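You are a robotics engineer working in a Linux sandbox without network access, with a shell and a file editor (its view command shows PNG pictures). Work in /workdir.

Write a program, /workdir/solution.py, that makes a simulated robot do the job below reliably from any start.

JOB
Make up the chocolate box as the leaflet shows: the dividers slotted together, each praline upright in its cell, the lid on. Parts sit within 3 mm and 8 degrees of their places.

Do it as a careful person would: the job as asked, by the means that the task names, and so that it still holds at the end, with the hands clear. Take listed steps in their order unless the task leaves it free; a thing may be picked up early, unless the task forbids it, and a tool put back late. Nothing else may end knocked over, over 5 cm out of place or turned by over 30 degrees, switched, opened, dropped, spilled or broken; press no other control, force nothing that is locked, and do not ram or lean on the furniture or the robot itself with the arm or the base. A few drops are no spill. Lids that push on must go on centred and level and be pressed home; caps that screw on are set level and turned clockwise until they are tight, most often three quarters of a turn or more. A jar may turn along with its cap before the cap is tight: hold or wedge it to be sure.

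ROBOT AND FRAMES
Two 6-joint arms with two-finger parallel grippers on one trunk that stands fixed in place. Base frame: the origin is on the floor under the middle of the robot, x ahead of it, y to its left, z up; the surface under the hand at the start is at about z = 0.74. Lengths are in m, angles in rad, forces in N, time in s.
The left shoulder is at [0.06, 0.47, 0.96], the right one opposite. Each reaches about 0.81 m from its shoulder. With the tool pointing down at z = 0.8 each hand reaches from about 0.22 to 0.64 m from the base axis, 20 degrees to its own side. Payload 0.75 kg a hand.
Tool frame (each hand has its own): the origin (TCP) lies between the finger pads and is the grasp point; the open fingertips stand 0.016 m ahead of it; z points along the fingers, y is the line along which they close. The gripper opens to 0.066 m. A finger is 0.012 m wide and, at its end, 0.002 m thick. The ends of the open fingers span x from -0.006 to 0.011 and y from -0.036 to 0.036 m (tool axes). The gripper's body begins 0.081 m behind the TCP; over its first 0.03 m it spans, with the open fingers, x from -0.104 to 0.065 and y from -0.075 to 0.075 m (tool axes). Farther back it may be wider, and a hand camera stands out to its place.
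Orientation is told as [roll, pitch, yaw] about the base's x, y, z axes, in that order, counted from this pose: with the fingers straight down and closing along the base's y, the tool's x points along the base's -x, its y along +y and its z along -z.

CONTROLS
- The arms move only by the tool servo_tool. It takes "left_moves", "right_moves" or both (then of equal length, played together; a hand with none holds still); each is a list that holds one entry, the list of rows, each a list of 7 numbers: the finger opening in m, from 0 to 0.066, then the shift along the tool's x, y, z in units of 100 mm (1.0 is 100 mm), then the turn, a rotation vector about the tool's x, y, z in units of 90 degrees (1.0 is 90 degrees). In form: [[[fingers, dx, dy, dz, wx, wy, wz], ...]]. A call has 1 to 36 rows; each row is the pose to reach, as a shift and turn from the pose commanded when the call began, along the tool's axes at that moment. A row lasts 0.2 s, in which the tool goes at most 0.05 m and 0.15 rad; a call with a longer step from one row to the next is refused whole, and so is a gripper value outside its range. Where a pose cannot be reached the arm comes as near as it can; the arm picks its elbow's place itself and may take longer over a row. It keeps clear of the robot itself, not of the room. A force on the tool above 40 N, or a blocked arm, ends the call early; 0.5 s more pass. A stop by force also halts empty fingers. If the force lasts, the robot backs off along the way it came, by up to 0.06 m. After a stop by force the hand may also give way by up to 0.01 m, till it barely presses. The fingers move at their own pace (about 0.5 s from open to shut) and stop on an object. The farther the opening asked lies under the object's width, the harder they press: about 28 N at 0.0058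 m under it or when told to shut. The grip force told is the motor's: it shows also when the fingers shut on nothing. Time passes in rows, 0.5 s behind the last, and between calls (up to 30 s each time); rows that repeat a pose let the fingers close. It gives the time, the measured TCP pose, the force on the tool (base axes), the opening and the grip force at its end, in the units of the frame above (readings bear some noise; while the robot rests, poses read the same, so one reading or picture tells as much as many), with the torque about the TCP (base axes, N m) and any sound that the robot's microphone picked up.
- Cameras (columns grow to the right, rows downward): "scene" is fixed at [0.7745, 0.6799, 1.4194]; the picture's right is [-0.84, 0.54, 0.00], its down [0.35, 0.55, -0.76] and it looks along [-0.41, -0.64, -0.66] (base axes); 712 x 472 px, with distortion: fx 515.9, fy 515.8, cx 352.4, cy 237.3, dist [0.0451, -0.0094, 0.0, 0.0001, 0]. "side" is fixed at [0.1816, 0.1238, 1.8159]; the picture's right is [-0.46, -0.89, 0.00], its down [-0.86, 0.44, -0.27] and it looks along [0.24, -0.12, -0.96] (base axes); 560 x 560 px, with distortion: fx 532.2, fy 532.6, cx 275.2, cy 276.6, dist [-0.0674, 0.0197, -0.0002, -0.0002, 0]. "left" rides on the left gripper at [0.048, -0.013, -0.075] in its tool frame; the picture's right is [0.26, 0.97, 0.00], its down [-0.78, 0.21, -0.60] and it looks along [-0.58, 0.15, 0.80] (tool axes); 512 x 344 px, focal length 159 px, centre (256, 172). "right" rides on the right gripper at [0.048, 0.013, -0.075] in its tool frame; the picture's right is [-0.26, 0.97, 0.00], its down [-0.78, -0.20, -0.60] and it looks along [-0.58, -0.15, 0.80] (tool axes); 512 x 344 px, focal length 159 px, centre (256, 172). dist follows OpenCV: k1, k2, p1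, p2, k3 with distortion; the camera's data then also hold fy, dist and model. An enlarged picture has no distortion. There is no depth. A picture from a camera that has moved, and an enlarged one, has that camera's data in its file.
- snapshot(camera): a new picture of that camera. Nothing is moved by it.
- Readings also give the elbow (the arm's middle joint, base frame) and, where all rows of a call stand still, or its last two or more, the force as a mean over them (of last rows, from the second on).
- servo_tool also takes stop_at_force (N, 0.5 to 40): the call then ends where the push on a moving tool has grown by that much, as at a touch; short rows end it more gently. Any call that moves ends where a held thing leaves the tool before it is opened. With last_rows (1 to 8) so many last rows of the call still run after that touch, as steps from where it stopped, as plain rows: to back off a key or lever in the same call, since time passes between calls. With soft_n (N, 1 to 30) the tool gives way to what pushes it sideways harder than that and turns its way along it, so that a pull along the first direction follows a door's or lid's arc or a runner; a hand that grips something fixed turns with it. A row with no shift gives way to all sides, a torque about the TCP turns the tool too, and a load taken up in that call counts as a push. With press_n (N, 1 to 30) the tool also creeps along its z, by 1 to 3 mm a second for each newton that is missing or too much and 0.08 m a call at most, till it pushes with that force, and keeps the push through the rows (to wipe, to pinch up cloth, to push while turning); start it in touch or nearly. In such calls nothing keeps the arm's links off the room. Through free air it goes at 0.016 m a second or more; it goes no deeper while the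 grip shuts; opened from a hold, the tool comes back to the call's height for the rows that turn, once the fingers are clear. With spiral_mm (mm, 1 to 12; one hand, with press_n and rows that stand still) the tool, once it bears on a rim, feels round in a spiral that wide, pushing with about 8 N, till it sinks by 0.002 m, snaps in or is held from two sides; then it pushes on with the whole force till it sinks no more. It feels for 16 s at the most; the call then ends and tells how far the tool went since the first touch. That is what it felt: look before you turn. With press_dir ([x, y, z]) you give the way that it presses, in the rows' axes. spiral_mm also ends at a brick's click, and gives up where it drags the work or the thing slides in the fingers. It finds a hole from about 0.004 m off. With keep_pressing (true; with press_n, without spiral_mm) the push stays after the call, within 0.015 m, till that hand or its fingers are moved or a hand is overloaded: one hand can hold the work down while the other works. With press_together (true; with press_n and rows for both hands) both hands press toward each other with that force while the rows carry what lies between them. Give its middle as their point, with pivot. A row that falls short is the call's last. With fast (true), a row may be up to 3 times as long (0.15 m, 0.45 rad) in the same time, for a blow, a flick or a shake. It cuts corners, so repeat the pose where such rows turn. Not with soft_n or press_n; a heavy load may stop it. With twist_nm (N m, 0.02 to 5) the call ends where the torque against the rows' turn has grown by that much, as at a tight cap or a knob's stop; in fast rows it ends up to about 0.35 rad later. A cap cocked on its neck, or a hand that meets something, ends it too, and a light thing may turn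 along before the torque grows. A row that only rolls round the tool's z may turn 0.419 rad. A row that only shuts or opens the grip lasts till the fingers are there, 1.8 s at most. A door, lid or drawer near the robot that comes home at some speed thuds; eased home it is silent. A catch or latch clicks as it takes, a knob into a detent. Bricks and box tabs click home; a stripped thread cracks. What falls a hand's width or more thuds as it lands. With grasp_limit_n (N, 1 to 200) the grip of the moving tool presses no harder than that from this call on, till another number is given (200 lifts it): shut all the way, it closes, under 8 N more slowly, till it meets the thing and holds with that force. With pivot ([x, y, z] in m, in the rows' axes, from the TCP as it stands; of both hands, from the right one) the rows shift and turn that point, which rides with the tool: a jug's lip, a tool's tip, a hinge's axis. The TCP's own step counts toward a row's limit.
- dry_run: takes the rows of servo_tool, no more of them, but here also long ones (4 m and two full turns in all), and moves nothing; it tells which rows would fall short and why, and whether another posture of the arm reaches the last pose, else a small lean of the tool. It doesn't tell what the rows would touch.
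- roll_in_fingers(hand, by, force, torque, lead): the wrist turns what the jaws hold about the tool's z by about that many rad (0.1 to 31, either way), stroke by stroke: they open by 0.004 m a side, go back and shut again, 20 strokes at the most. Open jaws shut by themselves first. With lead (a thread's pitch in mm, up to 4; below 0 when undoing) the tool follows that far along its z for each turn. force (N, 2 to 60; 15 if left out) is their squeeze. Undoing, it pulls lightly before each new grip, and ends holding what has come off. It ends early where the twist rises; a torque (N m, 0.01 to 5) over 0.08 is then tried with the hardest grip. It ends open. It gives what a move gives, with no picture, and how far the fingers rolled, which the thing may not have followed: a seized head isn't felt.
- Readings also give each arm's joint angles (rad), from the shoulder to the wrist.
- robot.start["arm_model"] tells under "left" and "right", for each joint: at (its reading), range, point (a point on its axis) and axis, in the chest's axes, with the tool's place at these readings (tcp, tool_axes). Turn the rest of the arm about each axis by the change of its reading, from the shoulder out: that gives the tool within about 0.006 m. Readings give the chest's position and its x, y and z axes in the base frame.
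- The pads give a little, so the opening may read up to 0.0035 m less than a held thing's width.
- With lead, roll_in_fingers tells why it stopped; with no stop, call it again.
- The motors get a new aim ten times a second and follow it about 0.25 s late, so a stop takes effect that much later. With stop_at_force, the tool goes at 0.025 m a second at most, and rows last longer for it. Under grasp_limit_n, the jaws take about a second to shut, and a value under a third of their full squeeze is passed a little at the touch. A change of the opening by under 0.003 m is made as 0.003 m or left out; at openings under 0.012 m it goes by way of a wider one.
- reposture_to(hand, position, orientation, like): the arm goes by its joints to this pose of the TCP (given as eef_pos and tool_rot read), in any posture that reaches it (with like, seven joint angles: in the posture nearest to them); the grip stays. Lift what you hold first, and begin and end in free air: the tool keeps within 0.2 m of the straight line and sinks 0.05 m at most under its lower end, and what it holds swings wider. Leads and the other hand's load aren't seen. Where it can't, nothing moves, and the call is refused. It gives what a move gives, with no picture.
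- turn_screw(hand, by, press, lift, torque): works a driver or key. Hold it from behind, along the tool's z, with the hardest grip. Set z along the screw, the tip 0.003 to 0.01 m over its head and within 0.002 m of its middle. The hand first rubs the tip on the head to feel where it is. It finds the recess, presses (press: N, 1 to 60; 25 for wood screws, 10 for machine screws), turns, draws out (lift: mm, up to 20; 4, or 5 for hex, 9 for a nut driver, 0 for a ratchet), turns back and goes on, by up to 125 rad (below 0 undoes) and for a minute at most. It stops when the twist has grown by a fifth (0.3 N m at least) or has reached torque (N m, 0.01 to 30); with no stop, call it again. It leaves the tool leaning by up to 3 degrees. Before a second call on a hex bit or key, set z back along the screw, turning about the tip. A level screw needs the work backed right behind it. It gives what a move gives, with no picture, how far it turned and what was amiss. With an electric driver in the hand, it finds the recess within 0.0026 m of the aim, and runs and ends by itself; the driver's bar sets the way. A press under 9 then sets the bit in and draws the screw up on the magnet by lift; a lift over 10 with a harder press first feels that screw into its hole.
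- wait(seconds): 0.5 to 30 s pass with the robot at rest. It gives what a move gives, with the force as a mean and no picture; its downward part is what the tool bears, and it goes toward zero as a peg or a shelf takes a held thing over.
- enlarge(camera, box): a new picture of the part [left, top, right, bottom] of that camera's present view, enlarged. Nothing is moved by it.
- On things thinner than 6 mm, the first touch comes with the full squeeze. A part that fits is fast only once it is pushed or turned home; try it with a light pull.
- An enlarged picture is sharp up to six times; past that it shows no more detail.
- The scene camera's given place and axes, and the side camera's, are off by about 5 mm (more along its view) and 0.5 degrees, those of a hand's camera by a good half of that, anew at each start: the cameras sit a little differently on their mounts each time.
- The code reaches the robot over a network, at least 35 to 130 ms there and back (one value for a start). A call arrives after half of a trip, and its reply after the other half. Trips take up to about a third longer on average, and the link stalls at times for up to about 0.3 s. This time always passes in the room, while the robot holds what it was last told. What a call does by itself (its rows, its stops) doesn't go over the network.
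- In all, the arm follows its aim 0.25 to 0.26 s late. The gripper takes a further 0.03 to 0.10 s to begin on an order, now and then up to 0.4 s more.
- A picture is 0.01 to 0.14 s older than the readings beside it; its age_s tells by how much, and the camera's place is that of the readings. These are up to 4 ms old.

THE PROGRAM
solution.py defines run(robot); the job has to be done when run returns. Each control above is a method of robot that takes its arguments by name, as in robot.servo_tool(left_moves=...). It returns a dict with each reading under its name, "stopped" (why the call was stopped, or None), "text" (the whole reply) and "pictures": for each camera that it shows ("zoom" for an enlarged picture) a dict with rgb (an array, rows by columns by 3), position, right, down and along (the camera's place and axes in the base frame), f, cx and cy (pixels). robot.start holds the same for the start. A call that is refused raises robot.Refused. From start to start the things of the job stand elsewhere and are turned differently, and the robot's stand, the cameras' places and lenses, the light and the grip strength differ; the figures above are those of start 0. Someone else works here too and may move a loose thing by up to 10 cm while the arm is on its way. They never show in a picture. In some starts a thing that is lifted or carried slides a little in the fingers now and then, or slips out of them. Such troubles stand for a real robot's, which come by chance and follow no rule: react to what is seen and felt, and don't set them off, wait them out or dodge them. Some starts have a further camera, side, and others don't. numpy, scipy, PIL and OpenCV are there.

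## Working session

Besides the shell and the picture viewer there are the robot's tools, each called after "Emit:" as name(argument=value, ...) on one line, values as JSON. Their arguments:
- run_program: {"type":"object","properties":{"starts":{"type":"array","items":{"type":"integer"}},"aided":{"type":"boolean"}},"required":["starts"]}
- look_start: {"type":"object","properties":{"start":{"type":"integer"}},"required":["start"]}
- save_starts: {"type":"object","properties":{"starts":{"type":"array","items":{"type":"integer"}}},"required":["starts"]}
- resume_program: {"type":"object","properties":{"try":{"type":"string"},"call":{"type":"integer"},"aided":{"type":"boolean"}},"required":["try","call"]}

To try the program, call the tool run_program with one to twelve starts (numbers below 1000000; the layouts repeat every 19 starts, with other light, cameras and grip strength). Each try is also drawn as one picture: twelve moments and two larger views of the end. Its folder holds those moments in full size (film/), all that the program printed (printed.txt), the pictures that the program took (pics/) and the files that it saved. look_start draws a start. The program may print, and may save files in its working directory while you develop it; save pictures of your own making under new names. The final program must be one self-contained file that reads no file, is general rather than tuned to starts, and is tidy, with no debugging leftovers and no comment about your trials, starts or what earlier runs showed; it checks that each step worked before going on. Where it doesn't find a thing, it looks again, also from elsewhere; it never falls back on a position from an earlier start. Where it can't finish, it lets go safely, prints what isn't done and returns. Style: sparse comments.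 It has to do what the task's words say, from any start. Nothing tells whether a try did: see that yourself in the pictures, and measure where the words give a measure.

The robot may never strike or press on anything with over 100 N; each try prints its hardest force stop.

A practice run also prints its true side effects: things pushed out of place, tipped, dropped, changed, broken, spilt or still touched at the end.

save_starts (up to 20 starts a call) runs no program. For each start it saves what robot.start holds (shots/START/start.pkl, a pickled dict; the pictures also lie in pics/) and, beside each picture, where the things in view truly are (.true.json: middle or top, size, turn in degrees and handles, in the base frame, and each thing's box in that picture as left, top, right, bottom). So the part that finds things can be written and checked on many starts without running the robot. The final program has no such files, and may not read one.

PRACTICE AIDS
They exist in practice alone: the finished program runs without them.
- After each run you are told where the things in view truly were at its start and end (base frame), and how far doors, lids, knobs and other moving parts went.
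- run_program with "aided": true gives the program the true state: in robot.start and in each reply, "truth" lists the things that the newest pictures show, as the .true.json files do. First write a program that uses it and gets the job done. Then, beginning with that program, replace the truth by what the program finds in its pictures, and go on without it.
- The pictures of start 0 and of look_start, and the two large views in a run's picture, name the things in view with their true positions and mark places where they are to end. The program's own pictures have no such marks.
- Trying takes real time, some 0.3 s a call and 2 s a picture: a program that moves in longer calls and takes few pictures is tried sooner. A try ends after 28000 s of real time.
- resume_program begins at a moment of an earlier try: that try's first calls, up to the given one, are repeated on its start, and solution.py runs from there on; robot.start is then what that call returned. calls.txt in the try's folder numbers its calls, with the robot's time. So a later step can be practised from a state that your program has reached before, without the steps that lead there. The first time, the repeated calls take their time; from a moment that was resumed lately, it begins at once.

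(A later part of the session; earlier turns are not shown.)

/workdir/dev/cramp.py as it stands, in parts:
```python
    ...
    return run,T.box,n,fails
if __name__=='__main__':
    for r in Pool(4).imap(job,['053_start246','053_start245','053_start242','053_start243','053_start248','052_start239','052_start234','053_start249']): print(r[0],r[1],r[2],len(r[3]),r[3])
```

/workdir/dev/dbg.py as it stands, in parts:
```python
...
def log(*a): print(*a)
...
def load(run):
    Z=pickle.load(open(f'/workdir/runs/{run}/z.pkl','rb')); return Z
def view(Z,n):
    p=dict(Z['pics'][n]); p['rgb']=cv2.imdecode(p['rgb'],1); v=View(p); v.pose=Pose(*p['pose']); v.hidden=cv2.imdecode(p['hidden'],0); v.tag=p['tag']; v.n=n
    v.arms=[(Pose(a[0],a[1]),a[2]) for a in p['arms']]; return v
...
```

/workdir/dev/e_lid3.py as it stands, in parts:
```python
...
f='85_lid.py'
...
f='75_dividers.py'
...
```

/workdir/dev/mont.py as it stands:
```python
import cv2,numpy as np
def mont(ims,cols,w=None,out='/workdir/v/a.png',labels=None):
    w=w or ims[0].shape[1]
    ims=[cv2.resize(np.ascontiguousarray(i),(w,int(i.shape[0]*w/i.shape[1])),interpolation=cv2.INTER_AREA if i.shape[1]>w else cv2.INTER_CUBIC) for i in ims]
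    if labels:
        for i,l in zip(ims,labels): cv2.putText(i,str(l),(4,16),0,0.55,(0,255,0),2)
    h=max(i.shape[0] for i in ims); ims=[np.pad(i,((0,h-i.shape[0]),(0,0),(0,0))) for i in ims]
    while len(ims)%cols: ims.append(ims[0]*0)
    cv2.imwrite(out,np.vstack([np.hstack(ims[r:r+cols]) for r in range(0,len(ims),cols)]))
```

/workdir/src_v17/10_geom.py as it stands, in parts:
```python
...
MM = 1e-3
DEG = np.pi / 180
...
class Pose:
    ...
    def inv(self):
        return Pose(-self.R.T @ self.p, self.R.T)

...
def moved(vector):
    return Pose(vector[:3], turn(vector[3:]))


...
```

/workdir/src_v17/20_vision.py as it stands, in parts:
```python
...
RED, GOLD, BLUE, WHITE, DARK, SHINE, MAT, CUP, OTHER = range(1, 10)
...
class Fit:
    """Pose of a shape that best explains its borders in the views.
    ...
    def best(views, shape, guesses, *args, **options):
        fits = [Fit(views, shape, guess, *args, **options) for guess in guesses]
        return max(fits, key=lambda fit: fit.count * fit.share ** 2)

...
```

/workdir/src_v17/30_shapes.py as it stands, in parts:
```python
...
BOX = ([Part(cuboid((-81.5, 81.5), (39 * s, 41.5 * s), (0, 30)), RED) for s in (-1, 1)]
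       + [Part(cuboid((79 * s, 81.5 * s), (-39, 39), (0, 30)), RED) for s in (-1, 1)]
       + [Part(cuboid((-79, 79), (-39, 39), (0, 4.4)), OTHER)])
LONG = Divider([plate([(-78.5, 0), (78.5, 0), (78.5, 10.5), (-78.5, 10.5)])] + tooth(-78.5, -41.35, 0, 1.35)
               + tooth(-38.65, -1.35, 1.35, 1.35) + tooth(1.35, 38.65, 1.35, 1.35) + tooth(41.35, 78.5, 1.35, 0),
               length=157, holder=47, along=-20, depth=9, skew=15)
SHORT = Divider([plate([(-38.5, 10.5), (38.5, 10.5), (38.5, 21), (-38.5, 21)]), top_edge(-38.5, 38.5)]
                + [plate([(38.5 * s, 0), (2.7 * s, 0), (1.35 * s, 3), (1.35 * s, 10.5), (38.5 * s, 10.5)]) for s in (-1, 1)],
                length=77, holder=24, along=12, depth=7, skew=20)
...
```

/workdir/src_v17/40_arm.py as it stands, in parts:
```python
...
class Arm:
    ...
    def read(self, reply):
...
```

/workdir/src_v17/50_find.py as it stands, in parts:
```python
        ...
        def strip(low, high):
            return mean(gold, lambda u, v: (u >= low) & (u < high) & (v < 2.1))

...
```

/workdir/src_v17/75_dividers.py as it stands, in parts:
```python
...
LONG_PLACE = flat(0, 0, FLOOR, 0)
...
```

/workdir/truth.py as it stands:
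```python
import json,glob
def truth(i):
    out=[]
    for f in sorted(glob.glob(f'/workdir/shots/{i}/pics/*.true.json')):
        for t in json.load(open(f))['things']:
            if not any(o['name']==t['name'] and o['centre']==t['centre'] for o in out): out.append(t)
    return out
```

View /workdir/v/a.png

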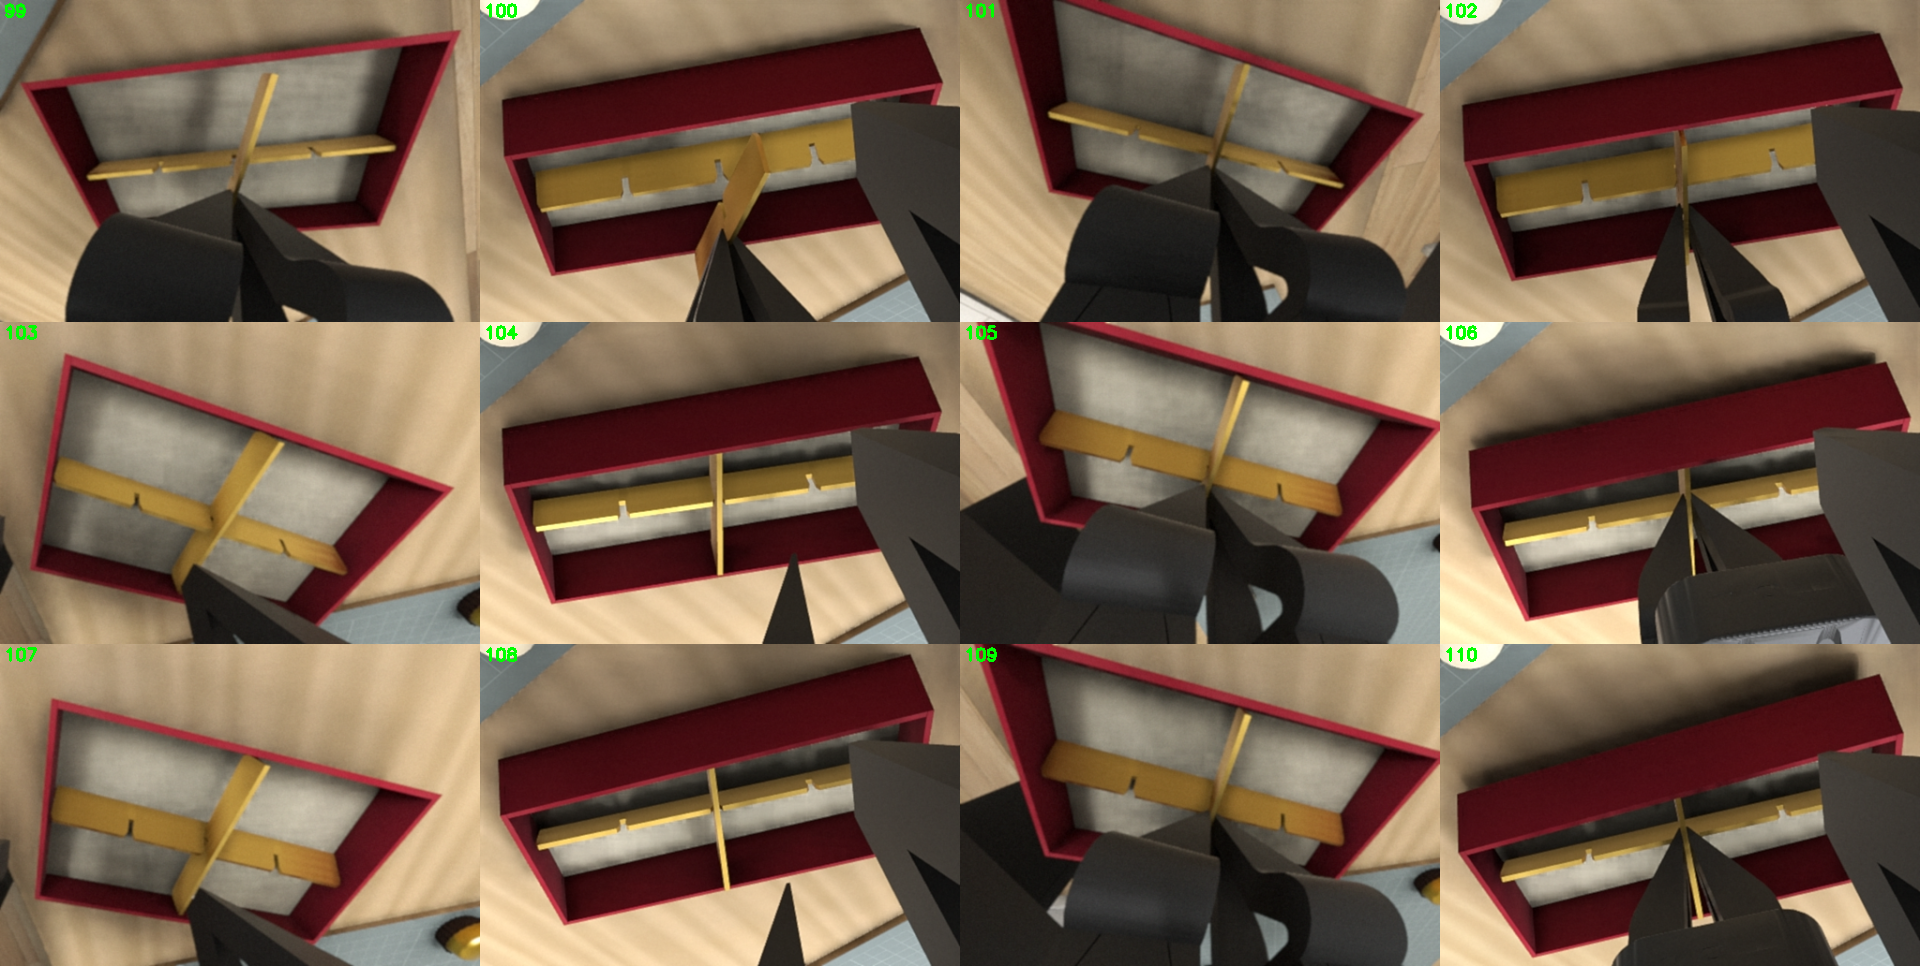

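```bash
cd /workdir && cat src/30_shapes.py; awk '/^STEP short divider 1/{p=1} p' runs/056_start258/log.txt | head -40 | cut -c1-200
```

```text
# ---------------------------------------------------------------- the things (mm; origin in the middle of the underside)

TABLE = 0.74
BOARD = TABLE + 6 * MM
FLOOR = 3.2 * MM
RIM = 30 * MM
DIVIDER_HEIGHT = 21 * MM
LID_HEIGHT = 14 * MM


def cuboid(xs, ys, zs):
    return [(x, y, z) for x in xs for y in ys for z in zs]


def plate(outline):
    return Part([(x, y, z) for x, z in outline for y in (-1, 1)], GOLD)


def top_edge(x0, x1):
    return Part(cuboid((x0, x1), (-1, 1), (21, 21.02)), SHINE)


def tooth(x0, x1, bevel0, bevel1):
    return [plate([(x0, 10.5), (x0, 18), (x0 + bevel0, 21), (x1 - bevel1, 21), (x1, 18), (x1, 10.5)]),
            top_edge(x0 + bevel0, x1 - bevel1)]


class Divider:
    """A kind of divider: its solids, its holder's, where it is pinched (mm) and how far askew it enters the box."""

    def __init__(self, parts, length, holder, along, depth, skew):
        self.parts, self.length, self.along, self.depth, self.skew = parts, length, along * MM, depth * MM, skew * DEG
        self.holder = [Part(cuboid((-holder, holder), (1.4 * s, 9.4 * s), (0, 6)), OTHER) for s in (-1, 1)]

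    def __iter__(self):
        return iter(self.parts)


BOX = ([Part(cuboid((-81.5, 81.5), (39 * s, 41.5 * s), (0, 30)), RED) for s in (-1, 1)]
       + [Part(cuboid((79 * s, 81.5 * s), (-39, 39), (0, 30)), RED) for s in (-1, 1)]
       + [Part(cuboid((-79, 79), (-39, 39), (0, 4.4)), OTHER)])
LONG = Divider([plate([(-78.5, 0), (78.5, 0), (78.5, 10.5), (-78.5, 10.5)])] + tooth(-78.5, -41.35, 0, 1.35)
               + tooth(-38.65, -1.35, 1.35, 1.35) + tooth(1.35, 38.65, 1.35, 1.35) + tooth(41.35, 78.5, 1.35, 0),
               length=157, holder=47, along=-20, depth=9, skew=15)
SHORT = Divider([plate([(-38.5, 10.5), (38.5, 10.5), (38.5, 21), (-38.5, 21)]), top_edge(-38.5, 38.5)]
                + [plate([(38.5 * s, 0), (2.7 * s, 0), (1.35 * s, 3), (1.35 * s, 10.5), (38.5 * s, 10.5)]) for s in (-1, 1)],
                length=77, holder=24, along=12, depth=7, skew=20)
LID = ([Part(cuboid((-84, 84), (-44, 44), (0, 14)), RED),
        Part(cuboid((-80.3, 80.3), (-40.3, 40.3), (14, 14.05)), OTHER),
        Part(cuboid((-84.3, 84.3), (-9, 9), (0.2, 14.3)), GOLD)]
       + [Part(cuboid((3 * s,), (-9, 9), (14, 25)) + cuboid((22 * s, 39 * s), (-9, 9), (14, 38)), GOLD) for s in (-1, 1)])


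def lathe(profile, stuff):
    angles = np.arange(18) * 20 * DEG
    return Part([(r * np.cos(a), r * np.sin(a), z) for r, z in profile for a in angles], stuff)


# A praline's origin is the middle of its cup's rim.
CUP_HEIGHT = 11 * MM
DOMES = {RED: [(11.9, 0), (11.7, 3.5), (10.3, 7), (7, 9.1), (2, 9.8)],
         GOLD: [(12.2, 0), (12.1, 6.5), (11.1, 8.9), (8.5, 10)],
         BLUE: [(12.2, 0), (11.5, 2.9), (9, 6.9), (5.4, 9.8), (1.3, 11.3)],
         WHITE: [(12.3, 0), (12.1, 4.6), (10.9, 7.4), (7.5, 9), (3, 9.3)]}
PRALINE = {colour: [lathe([(10.7, -10.7), (13.3, 0)], CUP), lathe(dome, colour)] for colour, dome in DOMES.items()}


def fingertips(gap):
    return [Part([(x, s * (gap * 500 + y), z) for x, y, z in cuboid((-2.5, 7.6), (0, 1.45), (16,))
                  + [(-11.4, 2.1, -14), (14.8, 2.1, -14), (-11.4, 14.7, -14), (13.5, 14.7, -14)]], DARK) for s in (-1, 1)]


def finger_hulls(gap):
    """Corner lists (m, tool axes) that enclose the fingers."""
    hulls = (cuboid((-3.3, 8.4), (-0.5, 2.2), (16.7,)) + cuboid((-19, 21), (3.5, 26), (-40,)),
             cuboid((-19, 20), (4, 24), (-36,)) + cuboid((-23, 29), (4.5, 27), (-47, -58))
             + cuboid((-23, 26), (4.5, 30), (-81,)))
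    return [(np.array(hull) * MM + [0, gap / 2, 0]) * [1, s, 1] for hull in hulls for s in (-1, 1)]


HAND_HULLS = [np.array(cuboid((-104, 70), (-78, 78), (-62, -125))) * MM,
              np.array(cuboid((-70, 50), (-45, 45), (-125, -240))) * MM]
HAND_POINTS = np.array(cuboid(range(-104, 70, 13), range(-78, 79, 13), (-81,))
                       + cuboid((30, 50, 70), range(-39, 40, 13), (-64,))
                       + cuboid((-104, -60, 70), (-78, 0, 78), (-100, -125))
                       + cuboid((-70, 50), (-45, 45), range(-145, -250, -20))) * MM


def finger_points(gap):
    """Points on the fingers' outer edges (m, tool axes)."""
    return np.array([(x, s * (gap * 500 + y), 16 - h) for h in np.r_[0:20:0.5, 20:60:4] for s in (-1, 1)
                     for x in (-2.5 - 0.3 * h, 2.5, 7.6 + 0.24 * h) for y in (0, 1.45 + 0.44 * h)]) * MM


STEP short divider 1 327.7
close 95 <[432.2 498.8 746.3] [ -0.   0. -79.]> 0.81 187
close 96 <[432.1 498.6 746.1] [  0.6  -0.5 -78.9]> 0.86 198
     trim 0 True [-0.6  0.1  0.1  0.1] [-0.6  0.1  0.1] [-0.6  0.1  0.1]
pinched 0.9 <[12.1 -0.1 29.2] [  0.2 180.   -1.4]>
  watch 97 <[310.2  90.4 739.8] [ -0.1  -0.  -30.3]> 0.98 263
  watch 98 <[309.1  91.3 740.1] [  0.    0.1 -30.3]> 0.82 307
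  fit: hand <[11.9  0.4 29.6] [  -0.2 -178.6   -0.1]> place <[ 0.   2.3 38.1] [  0.7   1.2 -19.9]> 0.67 153 [0.4 0.  4.1]
  fit: hand <[11.2  0.5 29.7] [  -0.4 -178.7   -0.1]> place <[ 0.8  2.2 38. ] [  0.7   1.1 -19.7]> 0.77 178 [0.4 0.  4.1]
  slot [-0.65 -0.18 13.36] 0.88 553
     trim 0 True [-0.3 -0.7  0.  -0.1] [-0.3 -0.7  0. ] [-0.3 -0.7  0. ]
  watch 99 <[310.3  90.4 740.1] [ -0.1  -0.  -30.3]> 0.98 258
  watch 100 <[309.1  91.3 740.2] [ -0.    0.1 -30.3]> 0.81 303
  fit: hand <[11.2  0.5 29. ] [  -0.5 -179.1   -0.2]> place <[ 0.3 -0.2 30.1] [ -0.2  -0.1 -19.9]> 0.77 172 [-1.   1.7  4.3]
  fit: hand <[11.2  0.5 29. ] [  -0.5 -179.    -0.2]> place <[ 0.3 -0.2 30.1] [ -0.2  -0.  -19.9]> 0.77 172 [-1.   1.7  4.3]
  slot [-0.65 -0.16 13.31] 0.9 558
     trim 4 True [0.  0.1 0.3 0. ] [0.  0.1 0.3] [0.3 2.1 0.5]
     trim 0 True [-0.2 -0.1 -0.8 -0.2] [-0.2 -0.1 -0.8] [-0.2 -0.1 -0.8]
     trim 2 True [ 0.2 -0.7 -0.8 -0. ] [-1.5 -1.1 -1.3] [ 0.2 -0.7 -0.6]
  watch 101 <[310.1  90.4 739.9] [ -0.3   0.  -30.3]> 0.97 280
  watch 102 <[309.2  91.4 740.2] [ -0.    0.1 -30.3]> 0.81 295
  fit: hand <[11.3  0.4 29.1] [  -0.3 -179.1   -0.2]> place <[ 0.6  0.2 14. ] [ 0.3 -0.3 -0.1]> 0.53 100 [ 2.4 -2.3  3.3]
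  fit: hand <[11.3  0.4 29.1] [  -0.2 -179.1   -0.2]> place <[ 0.5  0.2 14. ] [ 0.3 -0.3 -0.2]> 0.53 100 [ 2.4 -2.3  3.3]
  slot [-0.52  1.03 12.45] 0.78 510
     trim 6 True [ 0.3  0.4 -0.8 -0.1] [-0.7  0.4 -0.8] [1.  1.4 1.9]
  mouth <[ 0.4 -0.  10. ] [ 0.1  0.1 -0.1]> [-0.4  0.1  7.3]
     trim 3 True [0.8 0.2 0.  0.4] [-2.   0.1 -5. ] [0.8 0.4 0. ]
  seat 0 <[ 0.  -1.2  3.6] [ 0.1  0.1 -0.4]> [ 2.2 -4.2  9.2] 0.9
  watch 103 <[310.5  90.5 739.7] [  0.4  -0.  -30.3]> 0.95 376
  watch 104 <[309.8  91.8 740. ] [ -0.1   0.1 -30.3]> 0.83 314
  fit: hand <[14.1 56.1 72. ] [-179.7   -2.6    8.6]> place <[ 0.9 -0.3  4.2] [ 0.2 -5.  -1.7]> 0.88 277 [ 1.5 -1.7  3.5]
 CHECK 77 <[ 0.9 -0.3  4.2] [ 0.2 -5.  -1.7]> 1.5
     trim 8 False [-1.3  2.  -1.   0. ] [-1.7  1.7 -2.3] [-1.1  2.1 -1. ]
pinched 0.9 <[13.9 -0.  30.9] [  -0.1 -174.7    0.5]>
  watch 105 <[310.4  93.  745.9] [  0.5  -0.4 -27.6]> 0.89 248
  watch 106 <[309.3 100.7 740. ] [  0.   -0.1 -27.3]> 0.9 97
  fit: hand <[14.2  0.3 31. ] [   0.8 -179.9   -0.2]> place <[0.9 0.6 3.9] [-0.6 -0.1 -3. ]> 0.52 72 [  7.3 -10.6  -7.8]
  fit: hand <[14.2  0.1 31. ] [   1.5 -179.9   -0.1]> place <[1.  0.5 3.9] [-0.6 -0.1 -3.5]> 0.53 72 [  7.3 -10.6  -7.8]
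  slot [-0.04 -3.24 11.96] 0.54 324
     trim 1 True [-0.1  0.2  0.6 -0.5] [-0.1  0.1  0.6] [1.1 0.2 0.9]
```

```bash
cd /workdir/dev && cat > lean.py <<'EOF'
from dbg import *
import re,dbg
from multiprocessing import Pool
def pairs(run,step='short divider 1'):
    L=open(f'/workdir/runs/{run}/log.txt').read().split('STEP '+step)[1].split('STEP')[0].splitlines()
    ns=[int(l.split()[1]) for l in L if l.startswith('  watch')]
    return list(zip(ns[::2],ns[1::2])),L
def views_box(Z,a,b):
    V=[view(Z,a),view(Z,b)]; B=[]; S=None
    for v in V:
        d=Z['pics'][v.n]['drawn']
        for each in d:
            for name,p,R in each['items']:
                if name==['BOX'] and len(B)<=V.index(v): B.append(Pose(p,R))
                if name==['SHORT'] or not name and S is None: S=Pose(p,R)
        v.pose=Pose(*d[-1]['pose'])
    return V,B[0],S
def lean_fit(V,B,S,sig=(0.5*MM,2*MM,0.3*MM,8*DEG,0.2*DEG,2*DEG)):
    G=[B@LONG_PLACE@moved([0,0,0,r*DEG,0,0]) for r in (0,-12,12,-30,30)]
    return Fit.best(V,LONG,G,[SHINE,GOLD],sig,(3,1.5,1),others=[(BOX,B),(SHORT,S)])
def job(run):
    try:
        Z=load(run); P,L=pairs(run); out=[]
        for a,b in P[:5]:
            V,B,S=views_box(Z,a,b); f=lean_fit(V,B,S); m=(B@LONG_PLACE).inv@f.pose
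            out.append('%d: h%4.1f foot %4.1f mid %4.1f top %4.1f x %4.1f sh %.2f'%(a,((B@LONG_PLACE).inv@S).p[2]*1e3,*[(m@[0,0,z])[1]*1e3 for z in (0,.0105,.021)],m.p[0]*1e3,f.share))
        return run,out,[l.strip() for l in L if l.startswith(('  mouth','  seat'))][:2]
    except Exception as e:
        return run,[repr(e)],[]
if __name__=='__main__':
    runs=sorted(d.split('/')[-1] for p in sys.argv[1:] for d in glob.glob('/workdir/runs/'+p+'*'))
    for r,o,m in Pool(4).imap(job,runs):
        print(r,' | '.join(o[1:])); print('      ',m)
EOF
python3 lean.py 056 2>&1 | cut -c1-260
```

```text
056_start235 103: h29.7 foot -0.0 mid  0.1 top  0.2 x -0.6 sh 0.89 | 105: h15.8 foot  0.1 mid  0.1 top  0.2 x -0.6 sh 0.88 | 107: h 0.1 foot  0.2 mid  0.1 top  0.0 x -0.6 sh 0.90
       ['mouth <[1.  1.2 6.2] [ 0.2 -0.1  0.3]> [-4.4  4.4  2.7]', 'seat 0 <[0.7 0.9 1.2] [ 0.2 -0.1  0.3]> [-3.9  5.   3.4] 1.0']
056_start252 99: h29.9 foot  0.4 mid  0.3 top  0.2 x  0.6 sh 0.86 | 101: h15.3 foot  0.5 mid  0.4 top  0.3 x  0.7 sh 0.84 | 103: h 0.2 foot  0.2 mid  0.3 top  0.3 x  0.5 sh 0.87
       ['mouth <[ 1.2 -0.8  5.4] [-0.5 -0.1 -0. ]> [-4.  7.  4.]', 'seat 0 <[0.  2.1 2. ] [ 0.1  0.2 -0.3]> [-3.2  5.1  4. ] 0.7']
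056_start253 111: h30.9 foot  0.4 mid  0.7 top  1.0 x -0.7 sh 0.86 | 113: h13.5 foot  0.8 mid  0.9 top  1.0 x -0.6 sh 0.85 | 115: h15.8 foot -0.1 mid  0.2 top  0.5 x  0.1 sh 0.84 | 117: h 0.2 foot  0.1 mid -0.1 top -0.2 x  0.3 sh 0.90
       ['mouth <[-0.7 -2.  10.2] [-0.5  0.3 -0.1]> [ 1.1 -0.7  7.5]', 'seat 0 <[-0.8 -2.9  9.8] [-0.4  0.3 -0.1]> [-2.5  2.  13.2] 0.9']
056_start254 109: h28.3 foot -0.8 mid -0.7 top -0.5 x -0.2 sh 0.82 | 111: h12.8 foot -0.8 mid -0.7 top -0.6 x -0.3 sh 0.81 | 113: h 0.6 foot -0.9 mid -0.0 top  0.9 x -0.1 sh 0.81
       ['mouth <[0.5 0.  5. ] [ 0.  -0.2 -0.2]> [0.6 0.2 3.7]', 'seat 0 <[0.8 0.5 0.6] [ 0.1 -0.2 -0.2]> [-1.4  2.2  4.6] 0.8']
056_start255 95: h30.1 foot -0.7 mid -0.3 top -0.0 x  0.6 sh 0.89 | 97: h12.9 foot -0.5 mid  0.2 top  0.8 x  0.5 sh 0.86 | 99: h 0.3 foot -0.0 mid -0.1 top -0.1 x  0.0 sh 0.88
       ['mouth <[ 0.1 -0.5  4.7] [ 0.1 -0.  -0.1]> [-7.1 10.2  2. ]', 'seat 0 <[ 0.4 -1.1  1.4] [-0.4  0.1 -0.2]> [ 2.  -3.   3.1] 0.8']
056_start256 95: h30.7 foot  0.1 mid  0.1 top  0.1 x  0.2 sh 0.82 | 97: h12.6 foot  0.2 mid  0.2 top  0.2 x  0.2 sh 0.81 | 99: h-0.0 foot -0.1 mid -0.1 top -0.2 x -0.8 sh 0.88
       ['mouth <[ 0.  -0.2  6.1] [-0.2  0.  -0.1]> [-3.3  5.9  2.2]', 'seat 0 <[ 0.7 -1.2  0.7] [-0.5 -0.1 -0.1]> [-5.2  8.4  4.1] 0.9']
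056_start257 105: h30.0 foot  0.1 mid  0.1 top  0.0 x  0.3 sh 0.85 | 107: h14.5 foot  0.1 mid  0.1 top  0.1 x  0.3 sh 0.82 | 109: h 0.1 foot  0.1 mid  0.2 top  0.2 x  0.3 sh 0.82
       ['mouth <[0.1 0.  6.1] [ 0.1 -0.1  0. ]> [-5.   8.5  4. ]', 'seat 0 <[-0.2  0.3  2.4] [0.2 0.  0.1]> [-3.2  5.6  3.7] 0.9']
056_start258 99: h30.1 foot -0.6 mid -0.3 top  0.1 x -0.6 sh 0.90 | 101: h14.0 foot -0.5 mid  0.3 top  1.1 x -0.5 sh 0.80 | 103: h 4.2 foot  3.4 mid  0.1 top -3.1 x  0.2 sh 0.83 | 105: h 3.9 foot  5.6 mid  1.1 top -3.4 x  0.3 sh 0.59
       ['mouth <[ 0.4 -0.  10. ] [ 0.1  0.1 -0.1]> [-0.4  0.1  7.3]', 'seat 0 <[ 0.  -1.2  3.6] [ 0.1  0.1 -0.4]> [ 2.2 -4.2  9.2] 0.9']
056_start259 95: h30.9 foot  0.2 mid  0.5 top  0.9 x  0.4 sh 0.85 | 97: h14.0 foot  0.1 mid  0.5 top  0.8 x  0.4 sh 0.84 | 99: h 0.5 foot  0.3 mid -0.8 top -2.0 x -0.4 sh 0.83
       ['mouth <[-0.1  0.5  8.5] [ 0.2  0.  -0. ]> [-8.1  9.2  6.9]', 'seat 0 <[0.2 0.4 1. ] [ 0.3 -0.   0. ]> [-2.1  3.8  3.7] 0.8']
056_start260 95: h30.6 foot  0.1 mid  0.1 top  0.2 x -0.6 sh 0.88 | 97: h16.3 foot -0.1 mid  0.0 top  0.2 x -0.7 sh 0.86 | 99: h 0.2 foot  0.0 mid  0.1 top  0.1 x -0.2 sh 0.89
       ['mouth <[0.9 1.  5.5] [ 0.2 -0.2  0.1]> [-5.7  6.9  4.6]', 'seat 0 <[0.6 0.4 0.7] [ 0.2 -0.3  0.1]> [-5.7  7.9  2.8] 0.8']
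056_start261 101: h30.4 foot  0.5 mid  0.5 top  0.4 x  0.3 sh 0.84 | 103: h15.0 foot  0.7 mid  0.6 top  0.5 x  0.4 sh 0.83 | 105: h 0.2 foot  0.1 mid  0.2 top  0.3 x  0.1 sh 0.83
       ['mouth <[-0.4  0.4  6.6] [-0.1  0.2 -0.1]> [ 0.5 -1.6  3.5]', 'seat 0 <[-0.3  0.1  0.9] [-0.1  0.1  0. ]> [-0.6  3.   3.3] 0.8']
056_start262 114: h29.9 foot -0.0 mid  0.1 top  0.3 x -0.7 sh 0.88 | 116: h12.4 foot -0.0 mid  0.2 top  0.4 x -0.6 sh 0.85 | 118: h 0.6 foot  0.1 mid -0.1 top -0.3 x -0.8 sh 0.95
       ['mouth <[-0.3  0.8  4.1] [ 0.2  0.1 -0. ]> [-2.   2.9  3.9]', 'seat 0 <[-0.2  1.9  0.6] [ 0.5  0.1 -0. ]> [-3.4  4.5  4.2] 1.1']
```

```bash
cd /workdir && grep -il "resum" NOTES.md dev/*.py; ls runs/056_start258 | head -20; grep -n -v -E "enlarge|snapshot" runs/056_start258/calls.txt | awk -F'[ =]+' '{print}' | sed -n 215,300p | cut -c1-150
```

```text
calls.txt
film
film.png
log.txt
pics
printed.txt
solution.py
z.pkl
324:324 406.9 s servo_tool
325:325 408.7 s servo_tool
326:326 409.7 s servo_tool
327:327 410.9 s servo_tool
330:330 412.3 s servo_tool
331:331 413.5 s servo_tool
332:332 414.5 s servo_tool
333:333 415.3 s servo_tool
334:334 417.3 s servo_tool
335:335 418.5 s servo_tool
338:338 419.8 s servo_tool
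339:339 420.8 s servo_tool
340:340 421.8 s servo_tool
341:341 423.8 s servo_tool
342:342 424.8 s servo_tool
343:343 426.0 s servo_tool
346:346 427.4 s servo_tool
347:347 428.1 s servo_tool
348:348 428.9 s servo_tool
349:349 430.1 s servo_tool
350:350 431.1 s servo_tool
351:351 432.1 s servo_tool
352:352 434.2 s servo_tool
353:353 435.4 s servo_tool
356:356 437.1 s servo_tool
357:357 438.9 s servo_tool
358:358 439.7 s servo_tool
359:359 440.5 s servo_tool
360:360 441.3 s servo_tool
361:361 442.1 s servo_tool
362:362 442.9 s servo_tool
365:365 444.1 s servo_tool
366:366 445.3 s servo_tool
367:367 446.1 s servo_tool
368:368 446.9 s servo_tool
369:369 447.7 s servo_tool
370:370 448.5 s servo_tool
371:371 449.5 s servo_tool
372:372 451.3 s servo_tool
373:373 453.3 s servo_tool
374:374 454.5 s servo_tool
377:377 455.8 s servo_tool
378:378 456.8 s servo_tool
379:379 457.8 s servo_tool
380:380 459.8 s servo_tool
381:381 460.6 s servo_tool
382:382 461.4 s servo_tool
383:383 462.1 s servo_tool
384:384 462.9 s servo_tool
385:385 463.7 s servo_tool
386:386 464.7 s servo_tool
387:387 465.7 s servo_tool
390:390 467.1 s servo_tool
391:391 467.9 s servo_tool
392:392 468.7 s servo_tool
393:393 469.7 s servo_tool
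394:394 470.4 s servo_tool
395:395 471.4 s servo_tool
396:396 472.4 s servo_tool
397:397 474.4 s servo_tool
398:398 475.6 s servo_tool
401:401 476.9 s servo_tool
402:402 477.9 s servo_tool
403:403 478.9 s servo_tool
404:404 480.7 s servo_tool
405:405 481.7 s servo_tool
406:406 482.6 s servo_tool
409:409 484.0 s servo_tool
410:410 484.8 s servo_tool
411:411 485.6 s servo_tool
412:412 486.4 s servo_tool
413:413 487.2 s servo_tool
414:414 488.0 s servo_tool
415:415 489.2 s servo_tool
416:416 489.9 s servo_tool
417:417 490.7 s servo_tool
418:418 491.5 s servo_tool
419:419 492.3 s servo_tool
420:420 493.3 s servo_tool
421:421 494.3 s servo_tool
422:422 496.3 s servo_tool
423:423 497.6 s servo_tool
426:426 499.3 s servo_tool
427:427 501.1 s servo_tool
428:428 501.9 s servo_tool
429:429 502.9 s servo_tool
```

```bash
cd /workdir && awk '$2>325 && $2<410' runs/056_start258/calls.txt | awk '{printf "%s:%s:%s ", $1,$2,substr($4,1,3)}'; echo; cat > dev/mouth.py <<'EOF'
import glob,re,numpy as np,collections
rows=collections.defaultdict(list)
for f in sorted(glob.glob('/workdir/runs/0[3-5]*/log.txt')):
    if int(f.split('/')[3][:3])<37: continue
    t=open(f).read()
    for k in (1,2,3):
        if f'STEP short divider {k}' not in t: continue
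        L=t.split(f'STEP short divider {k}')[1].split('STEP')[0].splitlines()
        num=lambda l:[float(x) for x in re.findall(r'-?\d+\.\d*',l)]
        m=[num(l) for l in L if l.startswith('  mouth')]; s=[num(l) for l in L if l.startswith('  seat')]; c=[num(l) for l in L if l.startswith(' CHECK')]
        rows[k].append((f.split('/')[3],m,s,c))
for k,R in rows.items():
    h=np.array([r[1][0][2] for r in R if r[1]])
    print('short',k,len(R),'mouth>8:',(h>8).sum(),'seat repeats',sum(len(r[2])>1 for r in R),'checks>1',sum(len(r[3])>1 for r in R))
    for r in R:
        if r[1] and (r[1][0][2]>8 or len(r[3])>1): print('   ',r[0],'mouth',[x[:3] for x in r[1]][:3],'seat',[x[2] for x in r[2]][:4],'check',[(x[2],x[4]) for x in r[3]][:3])
EOF
python3 dev/mouth.py | cut -c1-220
```

```text
242:326.9:ser 243:327.7:ser 244:327.8:enl 245:327.9:enl 246:329.4:ser 247:332.8:ser 248:333.6:ser 249:333.7:enl 250:335.2:ser 251:335.3:enl 252:336.2:ser 253:337.8:ser 254:338.8:ser 255:340.0:ser 256:341.2:ser 257:344.8:ser 258:345.8:ser 259:345.8:enl 260:346.0:enl 261:347.4:ser 262:347.5:enl 263:347.6:enl 264:348.6:ser 265:349.4:ser 266:350.2:ser 267:351.0:ser 268:351.8:ser 269:352.9:ser 270:355.1:ser 271:355.9:ser 272:356.7:ser 273:357.9:ser 274:357.9:enl 275:358.1:enl 276:359.1:ser 277:360.1:ser 278:360.9:ser 279:361.6:ser 280:362.4:ser 281:363.2:ser 282:364.0:ser 283:365.2:ser 284:366.0:ser 285:366.8:ser 286:367.6:ser 287:368.6:ser 288:369.6:ser 289:371.6:ser 290:372.9:ser 291:378.1:ser 292:378.9:ser 293:379.0:enl 294:379.1:enl 295:380.2:ser 296:381.4:ser 297:382.4:ser 298:384.4:ser 299:385.1:ser 300:386.1:ser 301:386.9:ser 302:387.7:ser 303:388.5:ser 304:389.3:ser 305:390.1:ser 306:390.8:ser 307:391.8:ser 308:393.0:ser 309:393.1:enl 310:393.3:enl 311:394.6:ser 312:395.4:ser 313:396.4:ser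 314:397.2:ser 315:398.0:ser 316:399.0:ser 317:400.4:ser 318:402.4:ser 319:403.6:ser 320:403.7:enl 321:403.8:enl 322:404.9:ser 323:405.9:ser 324:406.9:ser 325:408.7:ser 326:409.7:ser 
short 1 139 mouth>8: 16 seat repeats 10 checks>1 1
    040_start158 mouth [[-0.4, -2.3, 9.7], [-0.4, -0.3, 7.3]] seat [9.4, 6.6] check [(0.2, 0.2)]
    043_start184 mouth [[-1.0, -3.3, 9.1], [-0.7, -1.6, 8.9], [-0.3, -0.7, 7.2]] seat [8.4, 8.7, 0.5] check [(0.0, 0.2)]
    043_start188 mouth [[0.6, -3.0, 8.5]] seat [1.5] check [(0.3, 0.1)]
    046_start215 mouth [[-0.1, -2.0, 10.0], [1.2, -0.2, 4.4]] seat [9.3, 1.1] check [(0.4, 0.3)]
    047_start205 mouth [[0.8, -1.0, 9.8], [0.6, 0.3, 5.4]] seat [9.2, 1.4] check [(0.3, 0.2)]
    047_start209 mouth [[-1.2, 0.8, 8.3]] seat [0.9] check [(0.1, 0.1)]
    048_start213 mouth [[-0.7, -1.1, 9.7], [-0.8, -0.3, 6.0]] seat [9.2, 1.1] check [(0.5, -0.0)]
    052_start227 mouth [[-1.6, -4.1, 10.3], [0.4, 0.5, 5.2]] seat [9.7, 0.9] check [(0.6, 0.2)]
    052_start231 mouth [[-0.7, -2.0, 8.4]] seat [1.5] check [(0.3, 0.5)]
    053_start244 mouth [[-1.5, 2.5, 9.9], [-0.2, -0.8, 4.5]] seat [10.0, 0.6] check [(-0.1, 1.0)]
    053_start247 mouth [[-0.6, 1.5, 10.5], [-0.4, 2.0, 7.2]] seat [10.3, 2.1] check [(0.0, 0.3)]
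    053_start251 mouth [[0.0, -0.9, 8.1]] seat [1.6] check [(0.3, -0.1)]
    055_start309 mouth [[-1.5, 1.0, 8.8]] seat [1.0] check [(0.0, -0.1)]
    056_start253 mouth [[-0.7, -2.0, 10.2], [0.2, -1.9, 6.7]] seat [9.8, 1.9] check [(0.2, 0.2)]
    056_start258 mouth [[0.4, -0.0, 10.0], [2.1, 0.9, 5.5], [1.8, 0.4, 5.7]] seat [3.6, 1.2, 0.7, 2.9] check [(4.2, -5.0), (5.7, 5.5), (6.3, 4.7)]
    056_start259 mouth [[-0.1, 0.5, 8.5]] seat [1.0] check [(0.5, 0.2)]
short 2 138 mouth>8: 11 seat repeats 9 checks>1 0
    040_start151 mouth [[-1.0, -1.8, 8.8]] seat [1.2] check [(0.1, 0.2)]
    043_start183 mouth [[0.4, -1.3, 8.4]] seat [0.8] check [(0.1, 0.3)]
    043_start187 mouth [[0.1, -0.1, 8.8], [-1.8, 1.5, 8.7], [-1.9, 1.0, 8.3]] seat [8.6, 8.1, 8.5, 8.3] check [(0.2, -0.1)]
    043_start192 mouth [[-0.2, 1.1, 10.2], [0.4, 0.0, 5.9]] seat [9.6, 1.2] check [(0.2, 0.0)]
    045_start201 mouth [[-1.0, -3.7, 10.4], [0.7, 0.0, 4.6]] seat [10.0, 0.5] check [(0.1, 0.2)]
    047_start214 mouth [[-0.7, 2.4, 9.7], [0.1, 0.2, 6.8]] seat [9.3, 2.8] check [(0.3, 0.0)]
    049_start208 mouth [[0.3, -1.6, 8.3], [0.2, -0.7, 8.4], [-0.2, -0.6, 8.1]] seat [8.1, 7.8, 7.5] check [(0.2, 0.3)]
    049_start214 mouth [[-0.2, 1.6, 10.2], [-0.3, 0.0, 5.9]] seat [10.0, 0.8] check [(0.2, 0.0)]
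    055_start304 mouth [[0.6, 0.7, 8.4]] seat [3.1] check [(0.2, 0.0)]
    056_start252 mouth [[-0.5, 3.0, 9.8], [0.2, -2.3, 2.7]] seat [9.2, 0.3] check [(0.2, -0.1)]
    056_start262 mouth [[-0.9, -3.6, 10.6], [0.6, 0.5, 6.1]] seat [10.6, 1.4] check [(0.6, 0.2)]
short 3 138 mouth>8: 19 seat repeats 16 checks>1 0
    037_start146 mouth [[-0.4, -4.0, 10.4], [-0.4, 1.4, 5.5]] seat [9.9, 1.1] check [(0.4, -0.0)]
    040_start148 mouth [[-0.2, -1.5, 9.2], [1.0, -0.6, 5.4]] seat [8.9, 0.7] check [(0.6, -0.2)]
    040_start158 mouth [[-0.2, -2.2, 9.6], [0.3, -0.5, 6.0]] seat [9.1, 0.9] check [(0.3, -0.1)]
    045_start194 mouth [[-0.8, -2.5, 9.4], [-0.4, -1.5, 9.8], [0.9, 0.2, 3.6]] seat [9.2, 9.4, 0.7] check [(0.5, -0.3)]
    045_start202 mouth [[-2.0, -2.9, 8.5]] seat [1.1] check [(0.6, -0.3)]
    047_start207 mouth [[0.4, -4.1, 10.8], [0.3, 1.2, 5.1]] seat [10.1, 0.9] check [(0.5, -0.0)]
    047_start213 mouth [[0.3, -2.1, 9.8], [1.5, -0.6, 5.2]] seat [9.5, 0.4] check [(0.5, -0.4)]
    049_start205 mouth [[-0.4, -3.0, 9.5], [0.2, 2.5, 4.4]] seat [9.0, 0.6] check [(0.2, 0.1)]
    052_start228 mouth [[-3.2, 2.9, 8.5]] seat [1.6] check [(0.8, -0.1)]
    052_start229 mouth [[-1.7, -0.5, 9.4]] seat [2.5] check [(0.7, 0.1)]
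    052_start232 mouth [[-0.6, -3.3, 9.4], [0.7, 2.4, 5.3]] seat [8.6, 0.0] check [(0.4, -0.4)]
    052_start234 mouth [[-1.1, -1.4, 9.8], [1.0, 1.1, 2.7]] seat [9.4, 0.6] check [(0.8, -0.7)]
    052_start238 mouth [[-0.4, 1.8, 9.7], [0.5, 0.8, 6.7]] seat [9.2, 1.4] check [(0.5, -0.2)]
    053_start244 mouth [[-0.6, 1.0, 10.0], [-1.7, 2.9, 7.6]] seat [9.9, 1.0] check [(0.8, -0.0)]
    053_start246 mouth [[-0.5, -2.4, 9.9], [0.1, 0.1, 4.3]] seat [9.3, 0.7] check [(0.2, -0.1)]
    055_start302 mouth [[1.3, -2.0, 8.5], [0.4, 0.5, 5.5]] seat [8.3, 1.5] check [(0.2, 0.1)]
    055_start309 mouth [[-0.9, 2.3, 9.5], [0.1, 0.4, 6.0]] seat [9.2, -0.1] check [(0.3, -0.1)]
    056_start255 mouth [[-0.4, -1.3, 9.5], [1.0, 1.6, 3.1]] seat [9.1, -0.2] check [(0.4, 0.2)]
    056_start257 mouth [[-0.7, 2.2, 10.3], [-0.0, 0.0, 5.7]] seat [9.9, 1.2] check [(0.6, -0.2)]
```

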